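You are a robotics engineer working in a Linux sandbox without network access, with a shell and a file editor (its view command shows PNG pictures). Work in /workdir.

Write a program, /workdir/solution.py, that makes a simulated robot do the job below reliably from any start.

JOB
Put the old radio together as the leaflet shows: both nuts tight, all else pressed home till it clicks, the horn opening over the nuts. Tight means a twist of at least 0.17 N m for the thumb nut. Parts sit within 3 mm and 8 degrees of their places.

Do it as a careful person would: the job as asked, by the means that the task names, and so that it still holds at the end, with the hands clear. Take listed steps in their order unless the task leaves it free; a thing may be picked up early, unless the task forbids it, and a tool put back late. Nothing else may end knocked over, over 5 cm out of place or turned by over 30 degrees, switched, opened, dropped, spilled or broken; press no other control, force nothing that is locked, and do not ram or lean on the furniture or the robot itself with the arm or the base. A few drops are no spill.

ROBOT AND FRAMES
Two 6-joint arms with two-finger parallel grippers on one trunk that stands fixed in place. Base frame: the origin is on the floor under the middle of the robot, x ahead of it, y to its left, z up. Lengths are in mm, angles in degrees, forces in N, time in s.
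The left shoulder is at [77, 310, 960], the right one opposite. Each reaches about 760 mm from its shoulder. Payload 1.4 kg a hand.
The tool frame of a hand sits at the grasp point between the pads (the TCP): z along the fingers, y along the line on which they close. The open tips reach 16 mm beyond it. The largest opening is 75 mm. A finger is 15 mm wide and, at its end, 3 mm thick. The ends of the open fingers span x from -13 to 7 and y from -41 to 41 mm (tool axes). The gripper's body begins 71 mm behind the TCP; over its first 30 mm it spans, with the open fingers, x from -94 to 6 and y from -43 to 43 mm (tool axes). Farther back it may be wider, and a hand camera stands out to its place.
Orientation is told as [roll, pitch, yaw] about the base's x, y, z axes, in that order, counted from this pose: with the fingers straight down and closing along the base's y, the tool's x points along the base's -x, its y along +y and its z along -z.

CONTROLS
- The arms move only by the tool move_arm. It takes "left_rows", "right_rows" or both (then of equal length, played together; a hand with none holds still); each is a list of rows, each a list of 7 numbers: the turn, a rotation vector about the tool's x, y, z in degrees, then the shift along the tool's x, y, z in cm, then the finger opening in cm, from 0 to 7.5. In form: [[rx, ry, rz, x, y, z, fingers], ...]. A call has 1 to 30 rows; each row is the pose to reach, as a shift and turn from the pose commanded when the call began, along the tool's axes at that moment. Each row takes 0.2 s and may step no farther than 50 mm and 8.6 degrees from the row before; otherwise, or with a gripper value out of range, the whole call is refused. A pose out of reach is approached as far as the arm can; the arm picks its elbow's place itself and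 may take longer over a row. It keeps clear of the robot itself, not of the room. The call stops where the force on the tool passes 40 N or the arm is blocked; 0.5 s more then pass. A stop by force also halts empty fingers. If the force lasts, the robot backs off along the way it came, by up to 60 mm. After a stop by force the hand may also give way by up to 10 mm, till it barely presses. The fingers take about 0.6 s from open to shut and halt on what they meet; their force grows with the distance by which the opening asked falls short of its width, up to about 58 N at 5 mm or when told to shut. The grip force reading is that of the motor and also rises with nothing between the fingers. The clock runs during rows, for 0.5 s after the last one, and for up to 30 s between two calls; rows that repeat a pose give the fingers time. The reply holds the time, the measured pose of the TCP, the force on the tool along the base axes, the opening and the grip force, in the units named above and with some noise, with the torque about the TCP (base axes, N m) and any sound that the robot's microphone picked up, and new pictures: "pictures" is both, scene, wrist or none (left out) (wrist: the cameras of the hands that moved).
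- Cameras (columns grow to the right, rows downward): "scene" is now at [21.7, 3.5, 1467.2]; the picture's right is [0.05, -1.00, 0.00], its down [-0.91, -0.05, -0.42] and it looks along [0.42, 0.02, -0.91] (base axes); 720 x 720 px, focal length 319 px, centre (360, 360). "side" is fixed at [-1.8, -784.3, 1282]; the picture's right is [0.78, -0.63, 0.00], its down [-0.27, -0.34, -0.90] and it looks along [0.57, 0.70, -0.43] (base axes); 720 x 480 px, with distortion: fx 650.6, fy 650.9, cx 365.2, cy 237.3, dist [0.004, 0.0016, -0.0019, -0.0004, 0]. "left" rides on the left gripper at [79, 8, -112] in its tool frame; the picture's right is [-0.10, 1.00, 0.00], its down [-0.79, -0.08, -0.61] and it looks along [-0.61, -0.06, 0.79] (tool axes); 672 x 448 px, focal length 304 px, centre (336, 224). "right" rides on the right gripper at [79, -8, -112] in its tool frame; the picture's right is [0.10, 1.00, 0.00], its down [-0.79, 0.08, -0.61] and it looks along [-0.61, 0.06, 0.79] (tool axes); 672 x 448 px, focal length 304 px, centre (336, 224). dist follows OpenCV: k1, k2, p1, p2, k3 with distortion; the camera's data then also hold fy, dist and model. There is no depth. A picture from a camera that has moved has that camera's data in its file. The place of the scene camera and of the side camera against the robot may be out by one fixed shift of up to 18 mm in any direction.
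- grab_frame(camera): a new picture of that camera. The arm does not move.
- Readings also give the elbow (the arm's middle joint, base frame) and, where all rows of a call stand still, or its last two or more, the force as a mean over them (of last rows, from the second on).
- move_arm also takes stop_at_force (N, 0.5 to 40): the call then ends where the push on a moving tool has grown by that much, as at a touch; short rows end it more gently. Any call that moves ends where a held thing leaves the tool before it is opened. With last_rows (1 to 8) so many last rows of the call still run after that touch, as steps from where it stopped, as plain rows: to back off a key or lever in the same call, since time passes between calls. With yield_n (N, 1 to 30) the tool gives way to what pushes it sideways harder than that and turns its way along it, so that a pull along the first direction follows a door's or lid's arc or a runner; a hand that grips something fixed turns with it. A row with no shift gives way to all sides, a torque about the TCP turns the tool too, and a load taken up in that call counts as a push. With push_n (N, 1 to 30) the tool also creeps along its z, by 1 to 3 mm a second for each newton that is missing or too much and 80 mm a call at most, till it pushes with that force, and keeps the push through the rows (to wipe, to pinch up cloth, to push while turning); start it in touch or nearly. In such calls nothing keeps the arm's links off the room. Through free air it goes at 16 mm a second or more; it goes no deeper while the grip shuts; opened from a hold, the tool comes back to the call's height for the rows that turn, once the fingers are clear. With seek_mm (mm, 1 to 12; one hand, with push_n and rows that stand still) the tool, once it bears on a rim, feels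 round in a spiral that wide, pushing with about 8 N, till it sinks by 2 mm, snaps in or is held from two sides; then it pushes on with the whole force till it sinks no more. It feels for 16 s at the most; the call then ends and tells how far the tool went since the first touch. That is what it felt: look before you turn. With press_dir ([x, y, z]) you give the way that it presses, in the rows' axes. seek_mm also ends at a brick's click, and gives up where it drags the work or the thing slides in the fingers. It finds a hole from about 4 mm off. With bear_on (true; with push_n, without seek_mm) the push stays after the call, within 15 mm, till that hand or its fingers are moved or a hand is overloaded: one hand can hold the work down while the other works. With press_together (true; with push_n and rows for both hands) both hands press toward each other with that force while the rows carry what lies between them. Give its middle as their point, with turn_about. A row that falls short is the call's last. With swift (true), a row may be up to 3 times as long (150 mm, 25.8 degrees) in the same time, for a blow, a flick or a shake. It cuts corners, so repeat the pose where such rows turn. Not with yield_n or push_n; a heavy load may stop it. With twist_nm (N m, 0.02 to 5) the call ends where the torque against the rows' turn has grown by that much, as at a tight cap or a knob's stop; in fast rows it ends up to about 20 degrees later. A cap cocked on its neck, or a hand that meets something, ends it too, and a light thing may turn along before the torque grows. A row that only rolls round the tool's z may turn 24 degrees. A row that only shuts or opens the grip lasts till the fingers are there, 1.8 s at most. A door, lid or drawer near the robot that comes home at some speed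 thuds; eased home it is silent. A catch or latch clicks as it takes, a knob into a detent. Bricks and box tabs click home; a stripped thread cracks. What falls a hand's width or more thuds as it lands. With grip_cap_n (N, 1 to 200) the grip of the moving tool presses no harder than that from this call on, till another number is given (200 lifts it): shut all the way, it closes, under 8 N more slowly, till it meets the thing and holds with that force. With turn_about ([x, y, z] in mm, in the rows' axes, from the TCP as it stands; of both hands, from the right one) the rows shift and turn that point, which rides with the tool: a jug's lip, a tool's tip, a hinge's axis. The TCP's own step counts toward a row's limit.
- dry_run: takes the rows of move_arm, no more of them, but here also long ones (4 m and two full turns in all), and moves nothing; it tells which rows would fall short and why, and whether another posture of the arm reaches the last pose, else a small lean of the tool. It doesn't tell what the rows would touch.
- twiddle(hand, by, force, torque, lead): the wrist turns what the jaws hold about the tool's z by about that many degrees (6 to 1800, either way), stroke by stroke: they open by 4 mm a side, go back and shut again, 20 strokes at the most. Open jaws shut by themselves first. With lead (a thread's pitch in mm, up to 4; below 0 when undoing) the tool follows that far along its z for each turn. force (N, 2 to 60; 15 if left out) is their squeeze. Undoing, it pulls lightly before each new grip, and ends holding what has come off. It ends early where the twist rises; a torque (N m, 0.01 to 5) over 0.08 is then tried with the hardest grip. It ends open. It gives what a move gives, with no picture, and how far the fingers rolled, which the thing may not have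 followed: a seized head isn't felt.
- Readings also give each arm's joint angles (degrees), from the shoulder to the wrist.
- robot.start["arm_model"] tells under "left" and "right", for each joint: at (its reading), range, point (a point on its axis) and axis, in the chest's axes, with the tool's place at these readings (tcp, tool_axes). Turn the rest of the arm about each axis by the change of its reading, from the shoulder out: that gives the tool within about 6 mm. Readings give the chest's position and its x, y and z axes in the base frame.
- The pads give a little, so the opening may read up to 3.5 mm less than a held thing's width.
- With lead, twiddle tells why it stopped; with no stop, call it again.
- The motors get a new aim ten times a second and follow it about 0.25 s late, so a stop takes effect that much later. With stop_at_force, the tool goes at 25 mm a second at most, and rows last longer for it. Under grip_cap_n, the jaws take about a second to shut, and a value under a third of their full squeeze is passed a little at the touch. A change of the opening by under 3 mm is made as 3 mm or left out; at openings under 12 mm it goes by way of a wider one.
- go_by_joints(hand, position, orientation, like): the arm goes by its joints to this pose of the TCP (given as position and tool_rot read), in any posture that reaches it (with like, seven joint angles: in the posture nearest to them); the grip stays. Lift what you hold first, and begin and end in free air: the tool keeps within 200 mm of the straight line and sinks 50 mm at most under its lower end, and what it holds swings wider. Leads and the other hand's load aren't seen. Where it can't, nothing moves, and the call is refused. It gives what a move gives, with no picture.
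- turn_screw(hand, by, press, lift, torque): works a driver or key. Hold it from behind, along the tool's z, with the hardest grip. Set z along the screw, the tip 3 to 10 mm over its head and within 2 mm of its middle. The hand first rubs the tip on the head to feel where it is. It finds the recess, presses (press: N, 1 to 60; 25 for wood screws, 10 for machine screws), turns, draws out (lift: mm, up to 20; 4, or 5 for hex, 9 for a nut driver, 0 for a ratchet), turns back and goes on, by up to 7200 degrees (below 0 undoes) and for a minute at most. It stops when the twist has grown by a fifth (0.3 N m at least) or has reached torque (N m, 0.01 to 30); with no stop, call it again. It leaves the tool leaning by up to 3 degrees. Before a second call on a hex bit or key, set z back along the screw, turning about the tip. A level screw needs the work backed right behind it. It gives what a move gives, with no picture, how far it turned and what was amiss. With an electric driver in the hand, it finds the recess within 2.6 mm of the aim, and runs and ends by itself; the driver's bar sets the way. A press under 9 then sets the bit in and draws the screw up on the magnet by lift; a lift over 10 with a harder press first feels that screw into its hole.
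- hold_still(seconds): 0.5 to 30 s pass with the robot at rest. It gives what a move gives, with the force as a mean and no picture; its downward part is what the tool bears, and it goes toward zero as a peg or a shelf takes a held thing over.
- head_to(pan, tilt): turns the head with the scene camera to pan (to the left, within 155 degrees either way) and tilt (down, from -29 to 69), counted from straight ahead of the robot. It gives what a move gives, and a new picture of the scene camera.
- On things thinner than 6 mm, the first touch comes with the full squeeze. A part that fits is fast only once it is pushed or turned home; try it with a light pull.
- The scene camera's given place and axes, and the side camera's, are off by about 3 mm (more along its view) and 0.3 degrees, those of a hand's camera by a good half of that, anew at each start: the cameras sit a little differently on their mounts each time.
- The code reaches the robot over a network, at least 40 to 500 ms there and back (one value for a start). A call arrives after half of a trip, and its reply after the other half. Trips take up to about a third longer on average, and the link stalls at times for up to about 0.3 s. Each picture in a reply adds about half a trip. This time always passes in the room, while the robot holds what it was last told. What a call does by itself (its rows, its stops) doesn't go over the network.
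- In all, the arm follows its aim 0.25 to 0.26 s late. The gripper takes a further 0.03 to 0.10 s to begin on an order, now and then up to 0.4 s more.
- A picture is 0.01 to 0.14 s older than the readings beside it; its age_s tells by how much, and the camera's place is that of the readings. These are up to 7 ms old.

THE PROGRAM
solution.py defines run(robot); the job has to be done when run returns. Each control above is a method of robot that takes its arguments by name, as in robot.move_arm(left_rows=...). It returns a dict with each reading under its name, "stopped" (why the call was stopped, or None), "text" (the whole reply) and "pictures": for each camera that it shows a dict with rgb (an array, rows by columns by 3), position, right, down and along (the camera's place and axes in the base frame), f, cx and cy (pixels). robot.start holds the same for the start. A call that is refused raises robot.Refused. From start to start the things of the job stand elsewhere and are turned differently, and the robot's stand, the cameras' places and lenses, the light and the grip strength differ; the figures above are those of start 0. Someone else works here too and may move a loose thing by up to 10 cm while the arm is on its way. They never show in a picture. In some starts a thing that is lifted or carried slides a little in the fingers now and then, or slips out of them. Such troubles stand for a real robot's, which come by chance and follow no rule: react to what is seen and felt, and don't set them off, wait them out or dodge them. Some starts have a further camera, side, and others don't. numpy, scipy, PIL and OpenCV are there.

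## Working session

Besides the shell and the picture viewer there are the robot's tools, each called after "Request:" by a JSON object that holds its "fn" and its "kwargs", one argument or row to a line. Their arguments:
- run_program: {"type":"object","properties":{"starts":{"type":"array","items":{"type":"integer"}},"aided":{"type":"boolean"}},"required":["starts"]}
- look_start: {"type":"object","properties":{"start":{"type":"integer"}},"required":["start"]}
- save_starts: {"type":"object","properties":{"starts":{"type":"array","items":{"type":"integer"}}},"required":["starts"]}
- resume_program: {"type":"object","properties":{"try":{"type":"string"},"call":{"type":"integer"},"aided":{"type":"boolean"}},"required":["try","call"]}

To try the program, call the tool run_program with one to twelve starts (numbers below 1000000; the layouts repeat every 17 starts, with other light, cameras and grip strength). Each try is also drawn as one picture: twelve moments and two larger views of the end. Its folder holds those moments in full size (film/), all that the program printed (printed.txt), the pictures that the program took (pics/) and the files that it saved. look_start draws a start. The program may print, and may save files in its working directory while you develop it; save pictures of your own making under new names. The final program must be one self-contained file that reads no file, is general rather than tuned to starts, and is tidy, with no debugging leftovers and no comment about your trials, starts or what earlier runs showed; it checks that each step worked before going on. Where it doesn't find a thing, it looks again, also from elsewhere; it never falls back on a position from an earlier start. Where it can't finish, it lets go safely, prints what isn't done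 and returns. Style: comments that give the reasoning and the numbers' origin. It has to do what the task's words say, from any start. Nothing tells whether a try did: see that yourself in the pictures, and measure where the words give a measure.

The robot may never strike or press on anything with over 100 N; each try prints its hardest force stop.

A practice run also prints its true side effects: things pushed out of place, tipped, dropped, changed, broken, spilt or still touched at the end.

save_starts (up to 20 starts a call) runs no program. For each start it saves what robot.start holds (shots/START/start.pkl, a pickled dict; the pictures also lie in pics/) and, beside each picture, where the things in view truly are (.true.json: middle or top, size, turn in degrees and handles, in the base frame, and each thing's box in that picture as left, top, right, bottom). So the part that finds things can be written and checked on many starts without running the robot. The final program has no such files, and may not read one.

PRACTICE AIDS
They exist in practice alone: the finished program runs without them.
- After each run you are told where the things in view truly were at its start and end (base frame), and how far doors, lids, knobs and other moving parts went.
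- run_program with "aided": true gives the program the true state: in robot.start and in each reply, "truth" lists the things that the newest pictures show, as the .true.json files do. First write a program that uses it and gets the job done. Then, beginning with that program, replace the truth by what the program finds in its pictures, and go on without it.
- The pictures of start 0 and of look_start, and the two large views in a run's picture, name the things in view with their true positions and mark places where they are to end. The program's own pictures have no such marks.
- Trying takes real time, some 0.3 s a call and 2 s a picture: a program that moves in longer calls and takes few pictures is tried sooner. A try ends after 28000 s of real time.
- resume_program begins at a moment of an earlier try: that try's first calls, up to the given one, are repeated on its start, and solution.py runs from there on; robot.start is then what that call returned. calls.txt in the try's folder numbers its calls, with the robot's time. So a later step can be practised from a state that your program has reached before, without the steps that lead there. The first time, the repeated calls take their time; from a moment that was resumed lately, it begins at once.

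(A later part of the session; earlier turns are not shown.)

```bash
cd /workdir && cat src/e_bench.py
```

```text
# ---------------------------------------------------------------------------------------------
# What is known of the table and all on it, and how the cameras keep that up to date.
# ---------------------------------------------------------------------------------------------

class Thing:
    """T: its pose while it lies loose and is not lost. place: its pose in the cabinet.

    known:    where it was last laid down or seen from close by.
    mistakes: points at which the head camera took something else for it.
    lost:     where it fell from the fingers, till it has been set right again.
    turned:   for a nut, by how many degrees it has gone down its thread.
    """

    def __init__(self, kind):
        self.kind = kind
        self.T = self.place = self.known = self.lost = None
        self.mistakes, self.turned = [], 0

    @property
    def middle(self):
        return carry(self.T, self.kind.shape.middle)


def clash(shape, T, other, at):
    """Whether two things would share so much room that one of them must be a mistake."""
    return max(shape.sunk(other, inv(T) @ at), other.sunk(shape, inv(at) @ T)) > 0.2


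def ranked(fits):
    return sorted(fits, key=lambda fit: -fit[0])


def best_of(fits):
    return ranked(fits)[0]


def sight_lines(marks, eyes):
    shares = np.linspace(0.04, 0.85, 24)[:, None]
    return (1 - shares) * marks[..., None, :] + shares * eyes[:, None, None]


def levelled(T):
    return swing(T[:3, 2], Z, T[:3, 3]) @ T


class Bench:
    def __init__(self):
        self.things = [Thing(kind) for kind in PARTS + [HOLDER]]
        self.cabinet = self.table = self.wall = self.rim = None
        # The head camera's error, its picture from before anything fell, and what it cannot name.
        self.head_error, self.before, self.strays = pose(), None, []

    def pose_of(self, thing):
        return thing.T if thing.place is None else self.cabinet @ thing.place

    def standing(self, skip=None, sure=False):
        """The shape and pose of all that is about, or only of what was seen from close by."""
        return [(CABINET, self.cabinet)] + [
            (thing.kind.shape, self.pose_of(thing)) for thing in self.things
            if thing is not skip and self.pose_of(thing) is not None
            and (not sure or thing.place is not None or thing.T is thing.known)]

    def neighbours(self, thing, within):
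        """The loose things that lie within about so many mm of this one, the nearest first."""
        def apart(other):
            points = carry(inv(thing.T) @ other.T, other.kind.shape.sparse)
            return thing.kind.shape.quick_distance(points).min()

        others = [other for other in self.things if other is not thing and other.T is not None]
        return sorted([other for other in others if apart(other) < within], key=apart)

    def clearance(self, centres, radii, skip=None, table_grace=0):
        """The least room, up to 30 mm, that each set of balls has."""
        points = centres.reshape(-1, 3)
        radii = np.broadcast_to(radii, centres.shape[:-1]).ravel()
        x, z = points[:, 0], points[:, 2] - self.table
        # The leaflet leans back by 16 degrees; the robot's own stand ends at about x = 130.
        near = np.minimum.reduce([z + table_grace, 0.96 * (self.wall + 0.28 * z - x),
                                  np.maximum(x - 140, points[:, 2] - 1050)]) - radii
        low = np.flatnonzero(z - radii < 280)
        points, radii = points[low], radii[low]
        # A thing may well still be where it was, though the head camera no longer makes it out.
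        doubts = [(thing.kind.shape, thing.known) for thing in self.things
                  if thing is not skip and thing.known is not None and thing.known is not thing.T]
        for shape, T in self.standing(skip) + doubts:
            ends = carry(T, grid(*zip(shape.low, shape.high)))
            close = np.arange(len(low))
            for k in (1, 0, 2):
                off = np.abs(points[close, k] - ends[:, k].mean()) - np.ptp(ends[:, k]) / 2
                close = close[off < radii[close] + 30]
            if len(close):
                room = shape.quick_distance(carry(inv(T), points[close])) - radii[close]
                near[low[close]] = np.minimum(near[low[close]], room)
        return np.minimum(near.reshape(centres.shape[:-1]).min(-1), 30)

    def hidden(self, marks, eyes, skip=None):
        """For each eye and each of its marks, whether something stands in the line of sight."""
        return self.clearance(sight_lines(marks, eyes), 0, skip, table_grace=99) < 1

    def inland(self, points):
        """How far the points lie inside the table's rim."""
        return -(points[..., :2] @ self.rim[:, :2].T + self.rim[:, 2]).max(-1)

    def bare_table(self, eye):
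        """Points of the table that nothing should hide from `eye`."""
        points = grid(range(200, int(self.wall), 12), range(-700, 700, 12), [self.table])
        points = points[self.inland(points) > 15]
        rising = (eye - points) / np.maximum(eye[2] - points[:, 2:], 1)
        rays = points[:, None] + np.array([5, 30, 60])[:, None] * rising[:, None]
        return points[self.clearance(rays, 0, table_grace=99) > 10]

    def grounds(self, view):
        """Which pixels look onto the table, and which onto the panel."""
        pixels = np.stack(np.meshgrid(*map(np.arange, view.free.shape[::-1])), -1)
        below = view.on_level(pixels, self.table)
        on_panel = carry(inv(self.cabinet), view.on_level(pixels, self.cabinet[2, 3]))
        on_panel = (np.abs(on_panel[..., :2]) < (84, 174)).all(-1)
        on_panel &= view.eye[2] > self.cabinet[2, 3]
        return (self.inland(below) > 0) & (below[..., 0] < self.wall - 5) & ~on_panel, on_panel

    @staticmethod
    def mute_greys(view, on_table, on_panel):
        """Floor, leaflet and panel are grey like some of the parts: there only hues count."""
        view.evidence = view.evidence.copy()
        grey = on_panel & (view.tone[..., 2] < -0.3) | ~on_table & ~on_panel
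        for colour in (BLACK, CHROME, CREAM, BROWN, PINE):
            view.evidence[colour][grey] = np.minimum(view.evidence[colour][grey], 0)

    # ----- The head camera sees the whole table, to some 3 mm.

    def first_sight(self, picture):
        """Finds the cabinet, and from it the table. Tells whether that worked."""
        view = View(picture)
        ahead = np.array([520, 0, 800])
        view.read_colours(grid(range(330, 650, 15), range(-450, 450, 15), [740]))
        T, slide = view.match(CABINET, shift(ahead) @ turn(Z, np.arange(0, 360, 6)), 260, 8)[:2]
        T = view.slid(CABINET, T, slide, "level")
        # Only the sockets tell its front from its back, so both are tried more finely.
        turns = turn(Z, grid((0, 180), range(-4, 5, 2)).sum(1))
        T, slide = view.match(CABINET, T @ turns, 15, 2.5)[:2]
        T = view.slid(CABINET, T, slide, "level")
        T, found, _ = view.fit(CABINET, T, T, (0.3, 0.3, 2, 10, 10, 20), [2] * 4 + [1] * 5)
        TRACE("first sight", found)
        if found < 0.5:
            return False
        # The cabinet stands level, which takes the tilt out of the camera's given pose.
        self.cabinet, self.head_error = levelled(T), levelled(T) @ inv(T)
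        self.table = self.cabinet[2, 3] - PANEL_HEIGHT
        # The leaflets stand 30 to 50 mm behind the cabinet; from there on all is out of bounds.
        self.wall = self.cabinet[0, 3] + CABINET.high[0] + 30
        view.T = self.head_error @ view.T
        points = grid(range(100, 1000, 5), range(-1000, 1000, 5), [self.table])
        wood = view.at(view.evidence[WOOD], view.project(points)[0]).reshape(180, -1) > -0.5
        patches = ndimage.label(ndimage.binary_opening(wood, iterations=2))[0].ravel()
        # A row of parts may cut the wood in two, so all patches near the cabinet belong to it.
        near = patches[CABINET.distance(carry(inv(self.cabinet), points)) < 120]
        self.rim = ConvexHull(points[np.isin(patches, near[near > 0]), :2]).equations
        return True

    def survey(self, picture):
        """Finds the cabinet and all loose things anew."""
        view = View(picture)
        view.T = self.head_error @ view.T
        view.read_colours(self.bare_table(view.eye))
        T, slide = view.match(CABINET, self.cabinet @ turn(Z, np.arange(-24, 25, 3)), 130, 4)[:2]
        T = view.slid(CABINET, T, slide, "level")
        T, found, _ = view.fit(CABINET, T, T, (0.01, 0.01, 2, 5, 5, 0.01), [2, 2, 1.5, 1, 1])
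        # The arms are calibrated on the cabinet's first pose, so only a real move counts.
        moved = carry(T, CABINET.sparse) - carry(self.cabinet, CABINET.sparse)
        if found > 0.45 and np.abs(moved).max() > 3:
            self.cabinet = T
        self.find_things(view, [thing for thing in self.things if thing.place is None])
        self.strays = self.find_strays(view)

    def find_strays(self, view):
        """Points where something lies that no known thing accounts for, the largest first.

        A part may show none of its colours, as when its brass glares or mirrors the dark panel.
        """
        on_table, on_panel = self.grounds(view)
        if all(thing.lost is None for thing in self.things):
            self.before = view.rgb
            # From one pixel to the next but one, grain and shadows change by less than a quarter.
            odd = ndimage.morphological_gradient(view.tone[..., 2], 3) > 0.25
            odd &= ndimage.binary_erosion(on_table, iterations=5)
            odd &= ~view.covered(CABINET, carry(self.cabinet, CABINET.points), 8)
        else:
            # What has fallen was not there before, which tells it from the panel as well.
            odd = np.abs(view.rgb - self.before).max(2) > 8 + 0.08 * self.before.max(2)
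            odd &= on_panel | on_table & (view.evidence[WOOD] < -0.5)
        for shape, T in self.standing()[1:]:
            odd &= ~view.covered(shape, carry(T, shape.points), 5)
        blobs, count = ndimage.label(ndimage.binary_dilation(odd, iterations=4))
        blobs, points = [np.argwhere(odd & (blobs == k + 1)) for k in range(count)], []
        for pixels in sorted(blobs, key=len, reverse=True):
            if len(pixels) >= 12:
                level = self.table + PANEL_HEIGHT * np.median(on_panel[tuple(pixels.T)]).round()
                points.append(view.on_level(pixels.mean(0)[::-1], level + 8) - 8 * Z)
                TRACE("stray", len(pixels), points[-1])
        return points

    def find_things(self, view, things):
        """Looks for these things all over the table and the panel."""
        view.hide(CABINET, carry(self.cabinet, CABINET.points[CABINET.colours != PANEL]), 2)
        for thing in self.things:
            if thing not in things and self.pose_of(thing) is not None:
                view.hide(thing.kind.shape, carry(self.pose_of(thing), thing.kind.shape.points), 3)
        on_table, on_panel = self.grounds(view)
        view.read_colours(self.bare_table(view.eye), view.wood, on_table)
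        self.mute_greys(view, on_table, on_panel)
        levels = np.where(on_panel, self.cabinet[2, 3], np.where(on_table, self.table, np.nan))
        # Large things of a plain colour first: a nut would fit into the brass of any of them.
        order = [HORN, GREEN_COIL, BLUE_COIL, RED_VALVE, GOLD_VALVE, LINK, SILVER_VALVE, BROWN_KNOB,
                 CREAM_KNOB, NUT, HOLDER]
        # What still lies where it did comes before all that, so that no twin is taken for it.
        sought = [thing for thing in things if not self.stayed(view, thing)]
        for thing in things:
            if thing in sought:
                thing.T = None
            else:
                view.hide(thing.kind.shape, carry(thing.T, thing.kind.shape.points), 0)
        for thing in sorted(sought, key=lambda thing: order.index(thing.kind)):
            thing.T = self.search(view, thing, levels)
            if thing.T is not None:
                view.hide(thing.kind.shape, carry(thing.T, thing.kind.shape.points), 0)

    @staticmethod
    def stayed(view, thing):
        if thing.T is None:
            return False
        _, slide, _, share = view.match(thing.kind.shape, [thing.T], 6)
        if share > 0.55 and np.abs(slide).max() > 2:
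            thing.T = view.slid(thing.kind.shape, thing.T, slide, "level")
        return share > 0.55

    def search(self, view, thing, levels):
        """The pose of the best match for a thing, or None."""
        kind, shape = thing.kind, thing.kind.shape
        signs = np.maximum(view.evidence[kind.colour], 0) * view.free * np.isfinite(levels)
        signs = cv2.GaussianBlur(signs, (0, 0), 3)
        peaks = np.argwhere((signs == ndimage.maximum_filter(signs, 17)) & (signs > 0.1))
        peaks = peaks[np.argsort(-signs[tuple(peaks.T)])]
        mark = shape.points[shape.colours == kind.colour].mean(0)
        matches = []
        peaks = [peak for peak in peaks if np.isfinite(levels[tuple(peak)])]
        for v, u in peaks[:16 // len(kind.rests)]:
            for k, rest in enumerate(kind.rests):
                poses = kind.lying(levels[v, u] * Z, 15, [rest])
                poses = shift([view.on_level((u, v), p[2]) - p for p in carry(poses, mark)]) @ poses
                for some in np.array_split(poses, len(poses) // 7 + 1):
                    T, slide, score, _ = view.match(shape, some, 25 + shape.radius / 4)
                    odds = 1 if k < kind.usual else 0.6
                    matches.append((score * odds, view.slid(shape, T, slide, "level"), odds))
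        best, tried = (0, None), []
        for _, T, odds in ranked(matches):
            ends = carry(T, [shape.middle, shape.middle + 20 * Z])
            if (len(tried) == 7 or any(np.abs(ends - other).max() < 6 for other in tried)
                    or any(np.abs(ends[0] - point).max() < 20 for point in thing.mistakes)):
                continue
            tried.append(ends)
            T, slide, score, share = view.match(shape, self.turned(kind, T, range(-9, 10, 3)), 5)
            T = view.slid(shape, T, slide, "level")
            T, found, _ = view.fit(shape, T, shift(carry(T, shape.middle)),
                                   (0.01, 0.01, 2, 2, 2, 0.01), (1, 1, 0.8))
            score *= (0.2 + found) * odds
            if share > 0.4 and score > best[0]:
                if not any(clash(shape, T, *other) for other in self.standing()[1:]):
                    best = (score, T)
        return best[1]

    @staticmethod
    def turned(kind, T, degrees):
        if kind.round and abs(T[2, 2]) > 0.99:
            return T[None]
        return turn(Z, np.array(degrees), carry(T, kind.shape.middle)) @ T

    # ----- The hand cameras see to some tenths of a mm.

    def look(self, arm):
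        """A view of the hand's camera, without the fingers."""
        view = View(arm.picture(), arm.camera(arm.q))
        for hull in hand_hulls(arm.opening):
            view.hide_hull(carry(arm.tool(), hull), 2)
        view.read_colours(self.bare_table(view.eye), arm.wood, self.without(view, arm).free)
        arm.wood = view.wood
        TRACE("look", self, arm)
        return view

    def without(self, view, arm, shape=None, T=None):
        """The view less what the arm holds, and less all that may hide some of `shape` at T."""
        view = copy.copy(view)
        view.free = view.free.copy()
        if arm.held and arm.held.kind.shape is not shape:
            held = arm.held.kind.shape
            view.hide(held, carry(arm.part, held.points), 2)
        if shape:
            middle, points = carry(T, shape.middle), carry(T, shape.points)
            # What is lower than this hides too little of it to matter.
            lowest, depth = min(middle[2] - 4, points[:, 2].min() + 12), view.project(middle)[1]
            if shape is CABINET:
                lowest, depth = T[2, 3] + 1, np.inf
            elif self.level(middle) > self.table:
                view.hide_sunk(shape, T, self.cabinet[2, 3] - 3, 0)
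            for other, at in self.standing():
                if other is not shape or np.linalg.norm(at[:3, 3] - T[:3, 3]) > 1:
                    points = carry(at, other.points)
                    if other is CABINET:
                        # Its near wall lies behind what leans on it; only the far ones tell.
                        rays = (points - view.eye) @ at[:3, :3]
                        points = points[(rays * other.normals).sum(1) > 0]
                    view.hide(other, points[points[:, 2] > lowest], 1.5, depth)
        return view

    def only_for(self, view, arm, thing, T):
        """The view with just those pixels and colours left that tell of a thing near T."""
        shape = thing.kind.shape
        view = self.without(view, arm, shape, T)
        self.mute_greys(view, *self.grounds(view))
        # Brass that faces the camera squarely glares white.
        glare = view.tone[..., 2] > 0.25
        view.evidence[BRASS][glare] = np.maximum(view.evidence[BRASS][glare], 0)
        for other, at in self.standing(thing, sure=True):
            # A colour tells nothing where it would show without the thing, as at its own socket.
            for colour in np.intersect1d(other.colours, shape.colours):
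                behind = view.covered(other, carry(at, other.points[other.colours == colour]), 2)
                view.evidence[colour][behind] = np.minimum(view.evidence[colour][behind], 0)
        return view

    def find_cabinet(self, view, arm, degrees):
        """The cabinet's pose as a hand sees it whose camera may point so many degrees wrong.

        Gives also the share of its edges found and the fit's weight, in the camera's axes.
        """
        view, T = self.without(view, arm, CABINET, self.cabinet), self.cabinet
        for spread, reach, grain in [(degrees, 20, 5), (degrees / 4, 8, 2.5)][int(degrees < 1):]:
            turns = turn(grid(*[(-spread, 0, spread)] * 3) @ view.T[:3, :3].T, 1, view.eye)
            T, slide = view.match(CABINET, turns @ T, reach + 3 * spread, grain)[:2]
            T = view.slid(CABINET, T, slide, "swung")
        return view.fit(CABINET, T, view.T, [degrees] * 3 + [4 * degrees] * 3,
                        (4, 4, 3, 3, 2, 2, 1.5, 1.5, 1, 1, 0.8, 0.8))

    def find_socket(self, view, arm, at):
        """The cabinet's pose as seen close by, true above all at its point `at`; or None."""
        clear = self.without(view, arm, CABINET, self.cabinet)

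        def settled(T):
            T, found, _ = clear.fit(CABINET, T, T @ shift(at), (0.4, 0.4, 1, 3, 3, 2),
                                    (3, 3, 2, 2, 1.5, 1, 1, 0.8))
            return found, T

        # The arm is good to 5 mm, and a ring's inner edge is only that far from its outer one.
        fits = [settled(self.cabinet)]
        if fits[0][0] < 0.86:
            fits += [settled(T) for T in shift(grid(*[(-2.5, 2.5)] * 3)) @ self.cabinet]
        for reach in (8, 25):
            if best_of(fits)[0] < 0.6:
                turns = turn(Z, np.linspace(-reach, reach, 9) / 4, carry(self.cabinet, at))
                T, slide = clear.match(CABINET, turns @ self.cabinet, reach, 2)[:2]
                fits.append(settled(clear.slid(CABINET, T, slide, "level")))
        found, T = best_of(fits)
        TRACE("socket", clear, CABINET, T, found)
        return T if found > 0.5 else None

    def find_loose(self, view, arm, thing, thorough):
        """Finds how a thing lies that is known to some 20 mm. Tells whether it was found.

        Unless `thorough`, the pose that it was thought to have is good enough if it fits well.
        """
        kind, shape, view = thing.kind, thing.kind.shape, self.only_for(view, arm, thing, thing.T)

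        def settled(T, spread, odds=1.0):
            T, score = view.hunt(shape, T, shift(carry(T, shape.middle)), spread)
            T, found, _ = view.fit(shape, T, shift(carry(T, shape.middle)),
                                   np.minimum(spread, (1, 1, 1, 0.7, 0.7, 0.7)), (1, 1, 0.8))
            # What would be mostly hidden can be imagined anywhere.
            shown = view.at(view.free, view.project(carry(T, shape.sparse))[0]).mean()
            odds *= self.odds(thing, T) * np.interp(shown, (0.3, 0.6), (0, 1))
            TRACE("loose", view, shape, T, found, score, odds)
            return max(score, 0) * (0.3 + found) * odds, found, T

        def guesses(rests, step):
            """For each rest and each sixth of a turn the pose whose colours match best."""
            middle, matches = carry(best_of(fits)[2], shape.middle), []
            for rest in rests:
                poses = kind.lying([*middle[:2], self.level(middle)], step, [rest])
                for some in np.array_split(poses, max(len(poses) * step // 60, 1)):
                    T, slide, score, _ = view.match(shape, some, 25)
                    T = view.slid(shape, T, slide, "level")
                    matches.append((score * self.odds(thing, T), T))
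            return [T for _, T in ranked(matches)]

        # The head camera is good to 6 mm.
        fits = [settled(thing.T, (0.3, 0.3, 6, 6, 6, 0.3), 1 if thing.lost is None else 0.9)]
        if thorough or fits[0][1] < 0.75:
            for k, rest in enumerate(kind.rests):
                usual = k < kind.usual or thing.lost is not None
                for T in guesses([rest], 10)[:6 if usual and thorough else 2]:
                    fits.append(settled(T, (0.3, 0.3, 5, 4, 4, 0.3), 0.9 if usual else 0.75))
        if best_of(fits)[1] < 0.85:
            # It may lie with an end on a neighbour.
            fits += [settled(T, (8, 8, 4, 4, 4, 5), 0.8)
                     for _, _, T in ranked(fits)[:4 if thorough else 1]]
        if thorough and best_of(fits)[1] < kind.least + 0.15:
            for T in guesses(kind.leans, 20)[:12:2]:
                fits.append(settled(settled(T, (12, 12, 10, 5, 5, 6))[2], (4, 4, 4, 2, 2, 4), 0.7))
        score, found, T = best_of(fits)
        if found < kind.least or score < 12:
            return False
        thing.T = thing.known = T
        return True

    def odds(self, thing, T):
        """How likely a pose is by the room that it would share with what is known to be there."""
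        odds = 1.0
        seats = [self.cabinet @ seat for kind, seat in zip(PARTS, SEATS) if kind is thing.kind]
        if T[2, 2] > 0.97 and any(np.linalg.norm((T - seat)[:3, 3]) < 10 for seat in seats):
            return odds
        for other, at in self.standing(thing, sure=True):
            depth = -other.quick_distance(carry(inv(at) @ T, thing.kind.shape.sparse)).min()
            odds *= np.interp(depth, (4, 8), (1, 0 if other is CABINET else 0.5))
        return odds

    def confirm(self, view, arm, thing):
        """Corrects the pose of a thing that has been seen from close by. Tells whether it fits."""
        shape, view = thing.kind.shape, self.only_for(view, arm, thing, thing.T)
        frame, fits = shift(thing.middle), []
        # Two views of a hand's camera agree within 2 mm, but a lean hardly shows from above.
        tries = [(0, None, (3, 3, 2, 2, 1.5)), (0.03, (0.3, 0.3, 1.5, 2, 2, 1.5), ()),
                 (0.12, (4, 4, 3, 3, 3, 3), ())]
        if thing.kind is HORN:
            # Its bell may fill the picture, so that colours tell nothing and a mm is 3 pixels.
            tries += [(0.06, None, (8, 8, 6, 6, 4, 4, 3, 3, 2, 2, 1.5))]
        for doubt, spread, widths in tries:
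            if fits and best_of(fits)[1] > 0.8:
                break
            T = view.hunt(shape, thing.T, frame, spread)[0] if spread else thing.T
            T, found, _ = view.fit(shape, T, frame, (0.5, 0.5, 1, 1.5, 1.5, 1.5),
                                   widths + (1, 1, 0.8))
            TRACE("loose", view, shape, T, found)
            fits.append((found - doubt, found, T))
        _, found, T = best_of(fits)
        if found > thing.kind.least:
            thing.T = thing.known = T
        return found > thing.kind.least

    def level(self, point):
        """The height of what lies under a point: the panel or the table."""
        over = (np.abs(carry(inv(self.cabinet), point)[:2]) < (80, 170)).all()
        return self.table + PANEL_HEIGHT * over

    def find_held(self, view, arm):
        """Corrects the held part's pose in the hand. Gives the share of its edges found."""
        shape, tool = arm.held.kind.shape, arm.tool()
        view = self.only_for(view, arm, arm.held, arm.part)
        pinch = tool @ shift(5 * Z)

        def settled(T, spread, widths=()):
            T, found, _ = view.fit(shape, T, pinch, spread, widths + (2, 1.5, 1, 1, 0.8))
            score = view.weigh(shape, T, pose()[None])[0]
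            TRACE("held", view, shape, T, found, score)
            return score, found, T

        firm = (1, 1.5, 1, 1, 0.5, 1)
        score, found, T = settled(tool @ arm.anchor, firm)
        if found < 0.8 and arm.opening > 45:
            # Only a coil's ring is that wide, and it can roll between the pads.
            for rolled in [settled(T @ turn(X, roll, 51 * Z), firm) for roll in (-4, 4, -8, 8)]:
                if rolled[0] > score and rolled[1] > found + 0.06:
                    score, found, T = rolled
                    arm.anchor = inv(tool) @ T
        # Between flat pads it can only slide along them or swivel about the closing line.
        if found < 0.8:
            # By a few mm or degrees, as the fingers shut: the edges tell that best.
            moves = [*shift([0 * X, 5 * X, -5 * X, 5 * Z, -5 * Z]), *turn(Y, np.array([-10, 10]))]
            nudged = [settled(pinch @ move @ inv(pinch) @ T, (1, 6, 1, 3, 0.5, 3), (4, 4, 3, 3))
                      for move in moves]
            nudged = max(nudged, key=lambda fit: fit[1] * (fit[0] > score - 1))
            if nudged[0] > score - 1 and nudged[1] > max(found + 0.1, 0.72):
                score, found, T = nudged
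                TRACE("nudged", inv(tool @ arm.anchor) @ T)
                arm.anchor = inv(tool) @ T
        if found < 0.8:
            # By more, in a slip: the colours tell that best.
            slid = settled(view.hunt(shape, T, pinch, (2, 10, 2, 4, 0.7, 4))[0], [0.7] * 6)
            if slid[0] > score + 0.1 * abs(score) + 2 and slid[1] > found + 0.08:
                _, found, T = slid
                TRACE("slid", inv(tool @ arm.anchor) @ T)
                arm.anchor = inv(tool) @ T
        arm.grip = inv(tool) @ T
        return found

    def find_horn(self, views, arm):
        """The held horn's pose from views that the other hand took of it and of its socket."""
        shape, T, pinch = HORN.shape, arm.part, arm.tool()
        for view in views:
            view.hide_sunk(shape, T, self.cabinet[2, 3] + 1, 1)
            self.mute_greys(view, *self.grounds(view))
        for spread in ((3, 4, 3, 2.5, 2.5, 2.5), [1] * 6):
            T = views[0].hunt(shape, T, pinch, spread, views[1:])[0]

        def settled(T, spread):
            shares, weight = [], 0
            for view in views * 2:
                T, found, weight = view.fit(shape, T, T, spread, (1.5, 1, 0.8), weight)
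                shares.append(found)
            TRACE("horns", views, shape, T, shares[-2:])
            return shares[-2:], T

        # The whole shape gives its lean, but where the plug is the plug itself tells best.
        whole, T = settled(T, (2, 2, 2, 4, 4, 4))
        for view in views:
            view.free &= view.covered(shape, carry(T, shape.points[shape.points[:, 2] < 40]), 4)
        plug, better = settled(T, (0.01, 0.01, 0.01, 2, 2, 2))
        return better if min(plug) > 0.35 else T if np.mean(whole) > 0.5 else None
```

```bash
cd /workdir && sed -n 1,380p src/g_work.py
```

```text
# ---------------------------------------------------------------------------------------------
# The work.
# ---------------------------------------------------------------------------------------------

# A part finds its hole from a good mm off, and the cameras aim about as well. So it is tried at
# the points of a honeycomb round the aim, the nearest first.
SPOTS = np.vstack([(0, 0)] + [
    radius * carry(turn(Z, first + np.array([0, 180, 60, 240, 120, 300])), X)[:, :2]
    for radius, first in ((1.7, 0), (2.9, 30), (3.4, 0))])
# It hovers this far over the rim and is sent this far past it.
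HOVER, PLUNGE = 3, 8.5
# A nut bites 6.5 mm above its seat and goes down by 1 mm a turn. It needs 0.17 N m, and the
# wrist's friction may add some tenths to the reading.
THREAD, TIGHT = 6.5, 0.45
# A part is given up after so many setbacks.
PATIENCE = 12
# A picture that shows nothing of use may leave a fit without data, which is a setback as well.
TROUBLES = (Setback, ValueError, IndexError, cv2.error)


class Worker:
    def __init__(self, robot):
        self.robot, self.bench = robot, Bench()
        self.arms = [Arm(robot, "left"), Arm(robot, "right")]
        self.planner = Planner(self.bench, self.arms)
        # The bench as the working hand last saw it, and where the other watches the horn from.
        self.near, self.posts = self.bench, []

    # ----- Getting ready

    def get_ready(self):
        for arm in self.arms:
            # The hands start high above the table and only draw farther off.
            arm.travel(np.linspace(arm.q, arm.parked, 30))
        for pan, tilt in [(0, 56), (0, 45), (15, 62), (-15, 62)]:
            picture = self.robot.head_to(pan=pan, tilt=tilt)["pictures"]["scene"]
            if self.bench.first_sight(picture):
                break
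        else:
            raise Setback("the cabinet is not to be seen")
        self.bench.survey(picture)
        TRACE("survey", self.bench, picture)
        for arm in self.arms:
            self.calibrate(arm)

    def viewpoints(self, arm, centre, nearest, farthest, aside=0, askance=0, count=3000):
        """Joint angles, well clear of everything, at which the hand's camera looks at `centre`.

        aside:   how many mm to the left or right of it they may look instead.
        askance: how many degrees to a side of the picture it may show.
        Gives also by how many degrees each line of sight slants.
        """
        yaw, tilt, lean, aside, askance, far = self.planner.random.uniform(
            (-130, -70, -35, -aside, -askance, nearest), (130, 40, 35, aside, askance, farthest),
            (count, 6)).T
        tools = turn(Z, yaw) @ turn(Y, tilt) @ turn(X, lean) @ FINGERS_DOWN
        # Off the picture's middle, by 18 degrees or to one side, the fingers do not hide it.
        sight = carry(tools @ turn(Y, -20 - 0.6 * np.abs(askance)) @ turn(X, askance), Z)
        tools[:, :3, 3] = (centre + np.outer(aside, Y) - sight * far[:, None]
                           - carry(tools, arm.mount[:3, 3]))
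        q, slant = arm.joints(tools), angle(sight, -Z)
        some = (arm.slack(q) > 8) & (slant < 60 + np.abs(askance) / 3)
        centres, radii = arm.balls(q[some], 75)
        some[some] = self.bench.clearance(centres, radii + 20) > 20
        return q[some], slant[some]

    def calibrate(self, arm):
        """Finds the joints' offsets and the camera's seat from views of the cabinet."""
        bench, sightings = self.bench, []
        views = self.viewpoints(arm, bench.cabinet[:3, 3], 220, 340, 80)[0]
        # The task's figures: joints up to 6 degrees off, the head camera up to 18 mm, a hand's
        # camera about 2 mm and 0.2 degrees. Play and sag blur each view by 0.15 degrees, 0.7 mm.
        spread, start = np.repeat([3.0, 12, 2, 0.2], (6, 3, 3, 3)), arm.errors.copy()
        blur = np.diag(np.repeat([0.15, 0.7], 3) ** 2)

        def miss(errors, q, camera):
            off = inv(arm.camera(q, errors)) @ camera
            return np.concatenate([turn_of(off), off[..., :3, 3]], -1)

        def misses(errors):
            return np.concatenate([(errors - start) / spread] + [
                root @ miss(errors, q, camera) for q, camera, root in sightings])

        unsure = np.diag(spread ** 2)
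        for _ in range(min(16, len(views))):
            slopes = np.stack([miss(arm.errors + 0.1 * step, views, arm.camera(views)) / 0.1
                               for step in np.eye(15)], -1)
            doubts = slopes @ unsure @ np.swapaxes(slopes, 1, 2)
            # The view that tells the most is next, if it is not far to go.
            k = np.argmax(np.linalg.slogdet(doubts + blur)[1] - np.abs(views - arm.q).max(1) / 60)
            goal, views = views[k], np.delete(views, k, 0)
            degrees = np.clip(2 * np.sqrt(np.diag(doubts[k])[:3].max()), 0.6, 4.5)
            try:
                self.go(arm, goal, spare=5 * degrees)
            except Setback:
                continue
            view = bench.look(arm)
            T, found, weight = bench.find_cabinet(view, arm, degrees)
            TRACE("calibration", view, CABINET, T, found, degrees)
            if found > 0.62:
                root = np.linalg.inv(np.linalg.cholesky(np.linalg.inv(weight) + blur))
                sightings.append((arm.q, bench.cabinet @ inv(T) @ view.T, root))
                solution = least_squares(misses, arm.errors, loss="soft_l1", f_scale=2)
                arm.errors, unsure = solution.x, np.linalg.inv(solution.jac.T @ solution.jac)
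                TRACE("errors", arm, solution.fun[15:])
            if len(sightings) == 7:
                return
        if len(sightings) < 4:
            raise Setback(f"the {arm.name} hand's camera does not find the cabinet")

    # ----- Moving

    def go(self, arm, goal, spare=0):
        """Takes the arm through free air to these joint angles, with the other out of the way."""
        if not self.planner.other(arm).held:
            self.park(self.planner.other(arm))
        if arm.slack(goal) < -3:
            raise Setback("it is out of reach")
        if not arm.travel(self.planner.route(arm, goal, spare), 0.6 if arm.held else 1):
            arm.mind_load()
            raise Setback("the arm was stopped on its way")

    def park(self, arm):
        if not arm.away and not arm.travel(self.planner.route(arm, arm.parked)):
            raise Setback("the arm was stopped on its way back")

    @staticmethod
    def edge_along(arm, way):
        """Shifts the hand by `way`, or by as much of it as is within reach."""
        path = arm.joints(line(arm.tool(), shift(way) @ arm.tool(), 4))
        some = np.logical_and.accumulate(arm.slack(path) > min(-3, arm.slack(arm.q) - 1))
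        if some.any():
            arm.travel(path[some], 0.4)

    # ----- Finding

    def survey(self, afresh=False):
        for arm in self.arms:
            self.park(arm)
        for thing in self.bench.things * afresh:
            thing.T = thing.known = None
        picture = self.robot.grab_frame(camera="scene")["pictures"]["scene"]
        self.bench.survey(picture)
        TRACE("survey", self.bench, picture)

    def look_at(self, point, far, slant=0, thing=None):
        """A view of a point from about so far off and so aslant, by the hand better placed."""
        best, marks = (np.inf, None, None), point + grid((-8, 8), (-8, 8), [3])
        for arm in self.arms:
            views, slants = self.viewpoints(arm, point, far - 20, far + 30)
            costs = (np.abs(slants - slant) / 12 + np.abs(views - arm.q).max(1) / 50
                     - arm.side * point[1] / 200)
            if thing and len(views):
                costs += 4 * self.bench.hidden(marks, arm.camera(views)[:, :3, 3], thing).mean(1)
            if len(views) and costs.min() < best[0]:
                best = (costs.min(), arm, views[costs.argmin()])
        _, arm, goal = best
        if arm is None:
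            raise Setback("no hand's camera gets a view of it")
        self.go(arm, goal)
        return arm, self.bench.look(arm)

    def inspect(self, thing):
        """Takes a close look at a thing and its neighbours. Tells whether it is really there."""
        shape, neighbours = thing.kind.shape, self.bench.neighbours(thing, 45)
        # From straight above brass glares, a tall thing hides its foot and a fallen one does not
        # show which side is up.
        steep = shape.high[2] * thing.T[2, 2] < 70 and thing.lost is None
        for slant in (22, 45) if steep else (45, 22):
            try:
                arm, view = self.look_at(thing.middle, 195 + 1.2 * shape.radius, slant, thing)
            except Setback:
                continue
            for other in neighbours:
                self.bench.find_loose(view, arm, other, False)
            if self.bench.find_loose(view, arm, thing, True):
                for other in neighbours:
                    unsure = other.T is not other.known
                    if unsure and clash(shape, thing.T, other.kind.shape, other.T):
                        other.T = None
                return True
        return False

    def suspects(self, thing, just_laid):
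        """Poses in which a thing may lie, the likeliest first. For more, it looks about."""
        bench, rest = self.bench, thing.kind.rests[0]
        if just_laid:
            yield thing.T
        for _ in range(3):
            self.survey()
            poses = [T for T in (thing.T, thing.known) if T is not None]
            poses += [shift(point) @ rest for point in bench.strays]
            if thing.lost is not None:
                poses.sort(key=lambda T: np.linalg.norm(T[:3, 3] - thing.lost))
            yield from poses[:4]
        # The head camera may have taken it for another thing of about its size.
        for other in bench.things:
            alike = 0.6 < other.kind.shape.radius / thing.kind.shape.radius < 1.6
            unsure = other.T is not None and other.T is not other.known
            if alike and unsure and other.kind is not thing.kind and not self.inspect(other):
                (x, y, _), other.T = other.middle, None
                yield shift((x, y, bench.table)) @ rest
        # The hands' cameras see behind what the head's cannot.
        points = bench.cabinet[:2, 3] + grid((40, -160), (0, 300, -300))
        for x, y in points if thing.lost is None else [thing.lost[:2], *points]:
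            try:
                view = self.look_at(np.array([x, y, bench.table]), 330)[1]
            except Setback:
                continue
            thing.T = None
            bench.find_things(view, [thing])
            if thing.T is not None:
                yield thing.T

    def locate(self, thing, just_laid):
        """Makes sure where a thing lies now: someone may have moved it, or it may have fallen."""
        thing.mistakes = []
        for T in self.suspects(thing, just_laid):
            middle = carry(T, thing.kind.shape.middle)
            if all(np.linalg.norm(middle - point) > 15 for point in thing.mistakes):
                thing.T = T
                if self.inspect(thing):
                    return
                thing.mistakes.append(thing.middle)
                thing.T, thing.known = None, None if thing.known is T else thing.known
        raise Setback("it is not to be found")

    # ----- Taking and laying down

    def reach_round(self, arm, thing, aim):
        """Brings the open fingers round a thing, along their own line, to the pose `aim`."""
        goal = aim
        # The joints' play swallows small corrections, so a poor arrival is made again from 12 mm
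        # back, and each time a larger miss and a firmer touch are put up with.
        for back, mm, newtons in ((0.6 * STAND_OFF, 1.5, 8), (12, 2.5, 12), (12, 3.5, 18)):
            if not arm.straight(goal @ shift(-back * Z), goal, free=False):
                break
            # In free air the force reads 3 N at the most, and the wrist ends up within 0.8 degrees.
            above = (arm.tool() - aim)[2, 3]
            low = above < 7 and self.bench.clearance(*arm.balls(arm.q, arm.opening), thing) < 10
            grounded = low and arm.force[2] > 4
            if grounded:
                # The fingertips are on the table, which thus lies higher than it seemed.
                goal = shift((above + 0.5) * Z) @ aim
            off = inv(arm.tool()) @ goal
            TRACE("at grip", thing, off, above, arm.force)
            clear = np.linalg.norm(turn_of(off)) < 1.3 and arm.force[2] < newtons
            if clear and np.linalg.norm(off[:3, 3] * (1, 0.5, 1)) < mm:
                return
            if not grounded:
                if not clear:
                    break
                arm.allow_for_sag()
        raise Setback("the fingers met something")

    def grasp(self, move):
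        bench, arm, thing, kind = self.bench, move.arm, move.thing, move.thing.kind
        width, grip, place = kind.widths[move.grip], kind.grips[move.grip], thing.place
        thing.T, thing.known, thing.place, arm.gap = move.start, move.start, None, width + ROOM
        self.go(arm, arm.joints(move.start @ grip @ shift(-STAND_OFF * Z)))
        view = bench.look(arm)
        cabinet = None if place is None else bench.find_socket(view, arm, place[:3, 3])
        if cabinet is not None:
            thing.T = cabinet @ inv(bench.cabinet) @ move.start
        elif not bench.confirm(view, arm, thing):
            raise Mishap("it is not where it was")
        aim = thing.T @ grip
        TRACE("take", thing, inv(move.start @ grip) @ aim)
        self.reach_round(arm, thing, aim)
        off = inv(arm.tool()) @ aim
        arm.fingers(0)
        TRACE("gripped", arm, thing, width)
        if not -5 < arm.opening - width < 4.5:
            arm.fingers(width + ROOM)
            raise Setback("the fingers did not close on it as they should")
        # The pads bring it to their middle and square to them; the rest of the miss remains.
        arm.anchor = arm.grip = shift(off[:3, 3] * (1, 0, 1)) @ turn(Y, turn_of(off)[1]) @ inv(grip)
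        arm.held, arm.taken = thing, (thing.T, arm.tool())
        thing.T = thing.known = None

    def lift(self, arm):
        self.edge_along(arm, LIFT * Z)
        self.check_hold(arm)

    def check_hold(self, arm):
        """Looks how the part sits in the hand. Gives the view."""
        arm.mind_load()
        view = self.bench.look(arm)
        self.bench.find_held(view, arm)
        return view

    def lay_down(self, arm, end, planned):
        """Lays the held part at `end`. `planned` is the tool's pose for that if it has not slid."""
        bench, thing = self.bench, arm.held
        self.go(arm, arm.joints(shift(LIFT * Z) @ planned))
        self.check_hold(arm)
        level, tool = bench.level(carry(end, thing.kind.shape.middle)), end @ inv(arm.grip)
        q = arm.joints(tool)
        if arm.slack(q) < -2 or bench.clearance(*arm.balls(q, arm.opening + ROOM)) < -2:
            # It has slid too far for that, and is let go of where it first touches.
            lowest = carry(planned @ arm.grip, thing.kind.shape.points)[:, 2].min()
            tool = shift(max(level - lowest, -2) * Z) @ planned
        # The table's height is known to 1.5 mm. The joints' friction may once pass for a touch.
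        for _ in range(2):
            if arm.straight(shift(-1.5 * Z) @ tool, speed=0.25, free=False, stop_at_force=14):
                break
        TRACE("laid", arm, arm.part @ inv(end), arm.command - arm.q)
        self.let_go(arm, ROOM)
        thing.T = thing.known = end
        usual = thing.kind.rests[:thing.kind.usual]
        right = any(angle(end[2, :3], rest[2, :3]) < 5 for rest in usual)
        thing.lost = None if right else end[:3, 3]
        self.edge_along(arm, -STAND_OFF * arm.tool()[:3, 2])

    @staticmethod
    def let_go(arm, room):
        arm.fingers(arm.opening + 2 + room)
        arm.held = None

    def recover(self):
        """After a setback: lays down what is held, and draws the hands off."""
        for arm in self.arms:
            if arm.loaded:
                self.lift(arm)
                self.lay_down(arm, *(self.planner.resting_place(arm) or arm.taken))
                continue
            if arm.held:
                arm.held.lost = arm.part[:3, 3]
            if arm.gap == 0:
                self.let_go(arm, RELEASE)
            if self.bench.clearance(*arm.balls(arm.q, arm.opening)) < 15:
                self.edge_along(arm, -STAND_OFF * arm.tool()[:3, 2])

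    # ----- Fitting

    @staticmethod
    def dip(arm, seat, rim, spot, depth):
        """Brings the held part over its seat, `spot` beside it, and lowers it past the rim."""
        part, wrist = arm.part, arm.links(arm.q)[1]
        ahead = unit((seat[:3, 3] - wrist[:3, 3]) * (1, 1, 0))
        # A part that misses is swept ahead as the wrist folds, so it starts a little short.
        beside = (spot[0] - 0.5) * ahead + spot[1] * np.cross(Z, ahead)
        over = shift(beside + (rim + HOVER) * Z) @ seat
        # The swing joint has 2 mm of backlash, so it always comes in from the same side.
        aside = shift(3 * unit(np.cross(Z, seat[:3, 3] - arm.base))) @ over
        raised = shift(max(over[2, 3] - part[2, 3], 0) * Z) @ part
        poses = [line(part, raised, 3), line(raised, aside, 3, 2), [aside],
                 line(aside, over, 1.5), [over]]
        if depth:
            poses += [line(over, shift(-(HOVER + depth) * Z) @ over, 2)]
        path = arm.reaching(np.concatenate(poses) @ inv(arm.grip))
        if not arm.follow(np.vstack([path, path[-1]]), free=not depth):
            arm.mind_load()
            raise Setback("the hand was stopped over the seat")

    def watch_posts(self, arm, at):
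        """Two poses of the other arm from which its camera sees the held horn's plug and `at`."""
        bench, other = self.bench, self.planner.other(arm)
        views = self.viewpoints(other, at + 15 * Z, 200, 360, askance=40, count=40000)[0]
        views = views[self.planner.apart(other, *other.balls(views, 75)) > 40][:400]
        if len(views) < 2:
            raise Setback("the other hand gets no view of its place")
        other.fingers(75)
        cameras, view = other.camera(views), bench.look(other)
        eyes, free = cameras[:, :3, 3], cv2.erode(view.free, np.ones((21, 21)))

        def shown(points):
            """Which of these points would lie in each picture, and not behind its own fingers."""
            pixels = view.project(carry(view.T @ inv(cameras), points))[0]
            return view.at(free, pixels.reshape(-1, 2)).reshape(len(views), -1) > 0

        # Lines of sight to the near half of the socket's rim and to the plug above it.
        toward = unit((eyes - at) * (1, 1, 0))
        marks = np.stack([at + 27 * carry(turn(Z, degrees), toward) + height * Z
                          for degrees in (-80, 0, 80) for height in (4, 25, 45)], 1)
        clear = shown(marks) & ~bench.hidden(marks, eyes)
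        clear &= self.planner.apart(other, sight_lines(marks, eyes), 0) > 1
        # The neck and the bell's rim tell how it leans.
```

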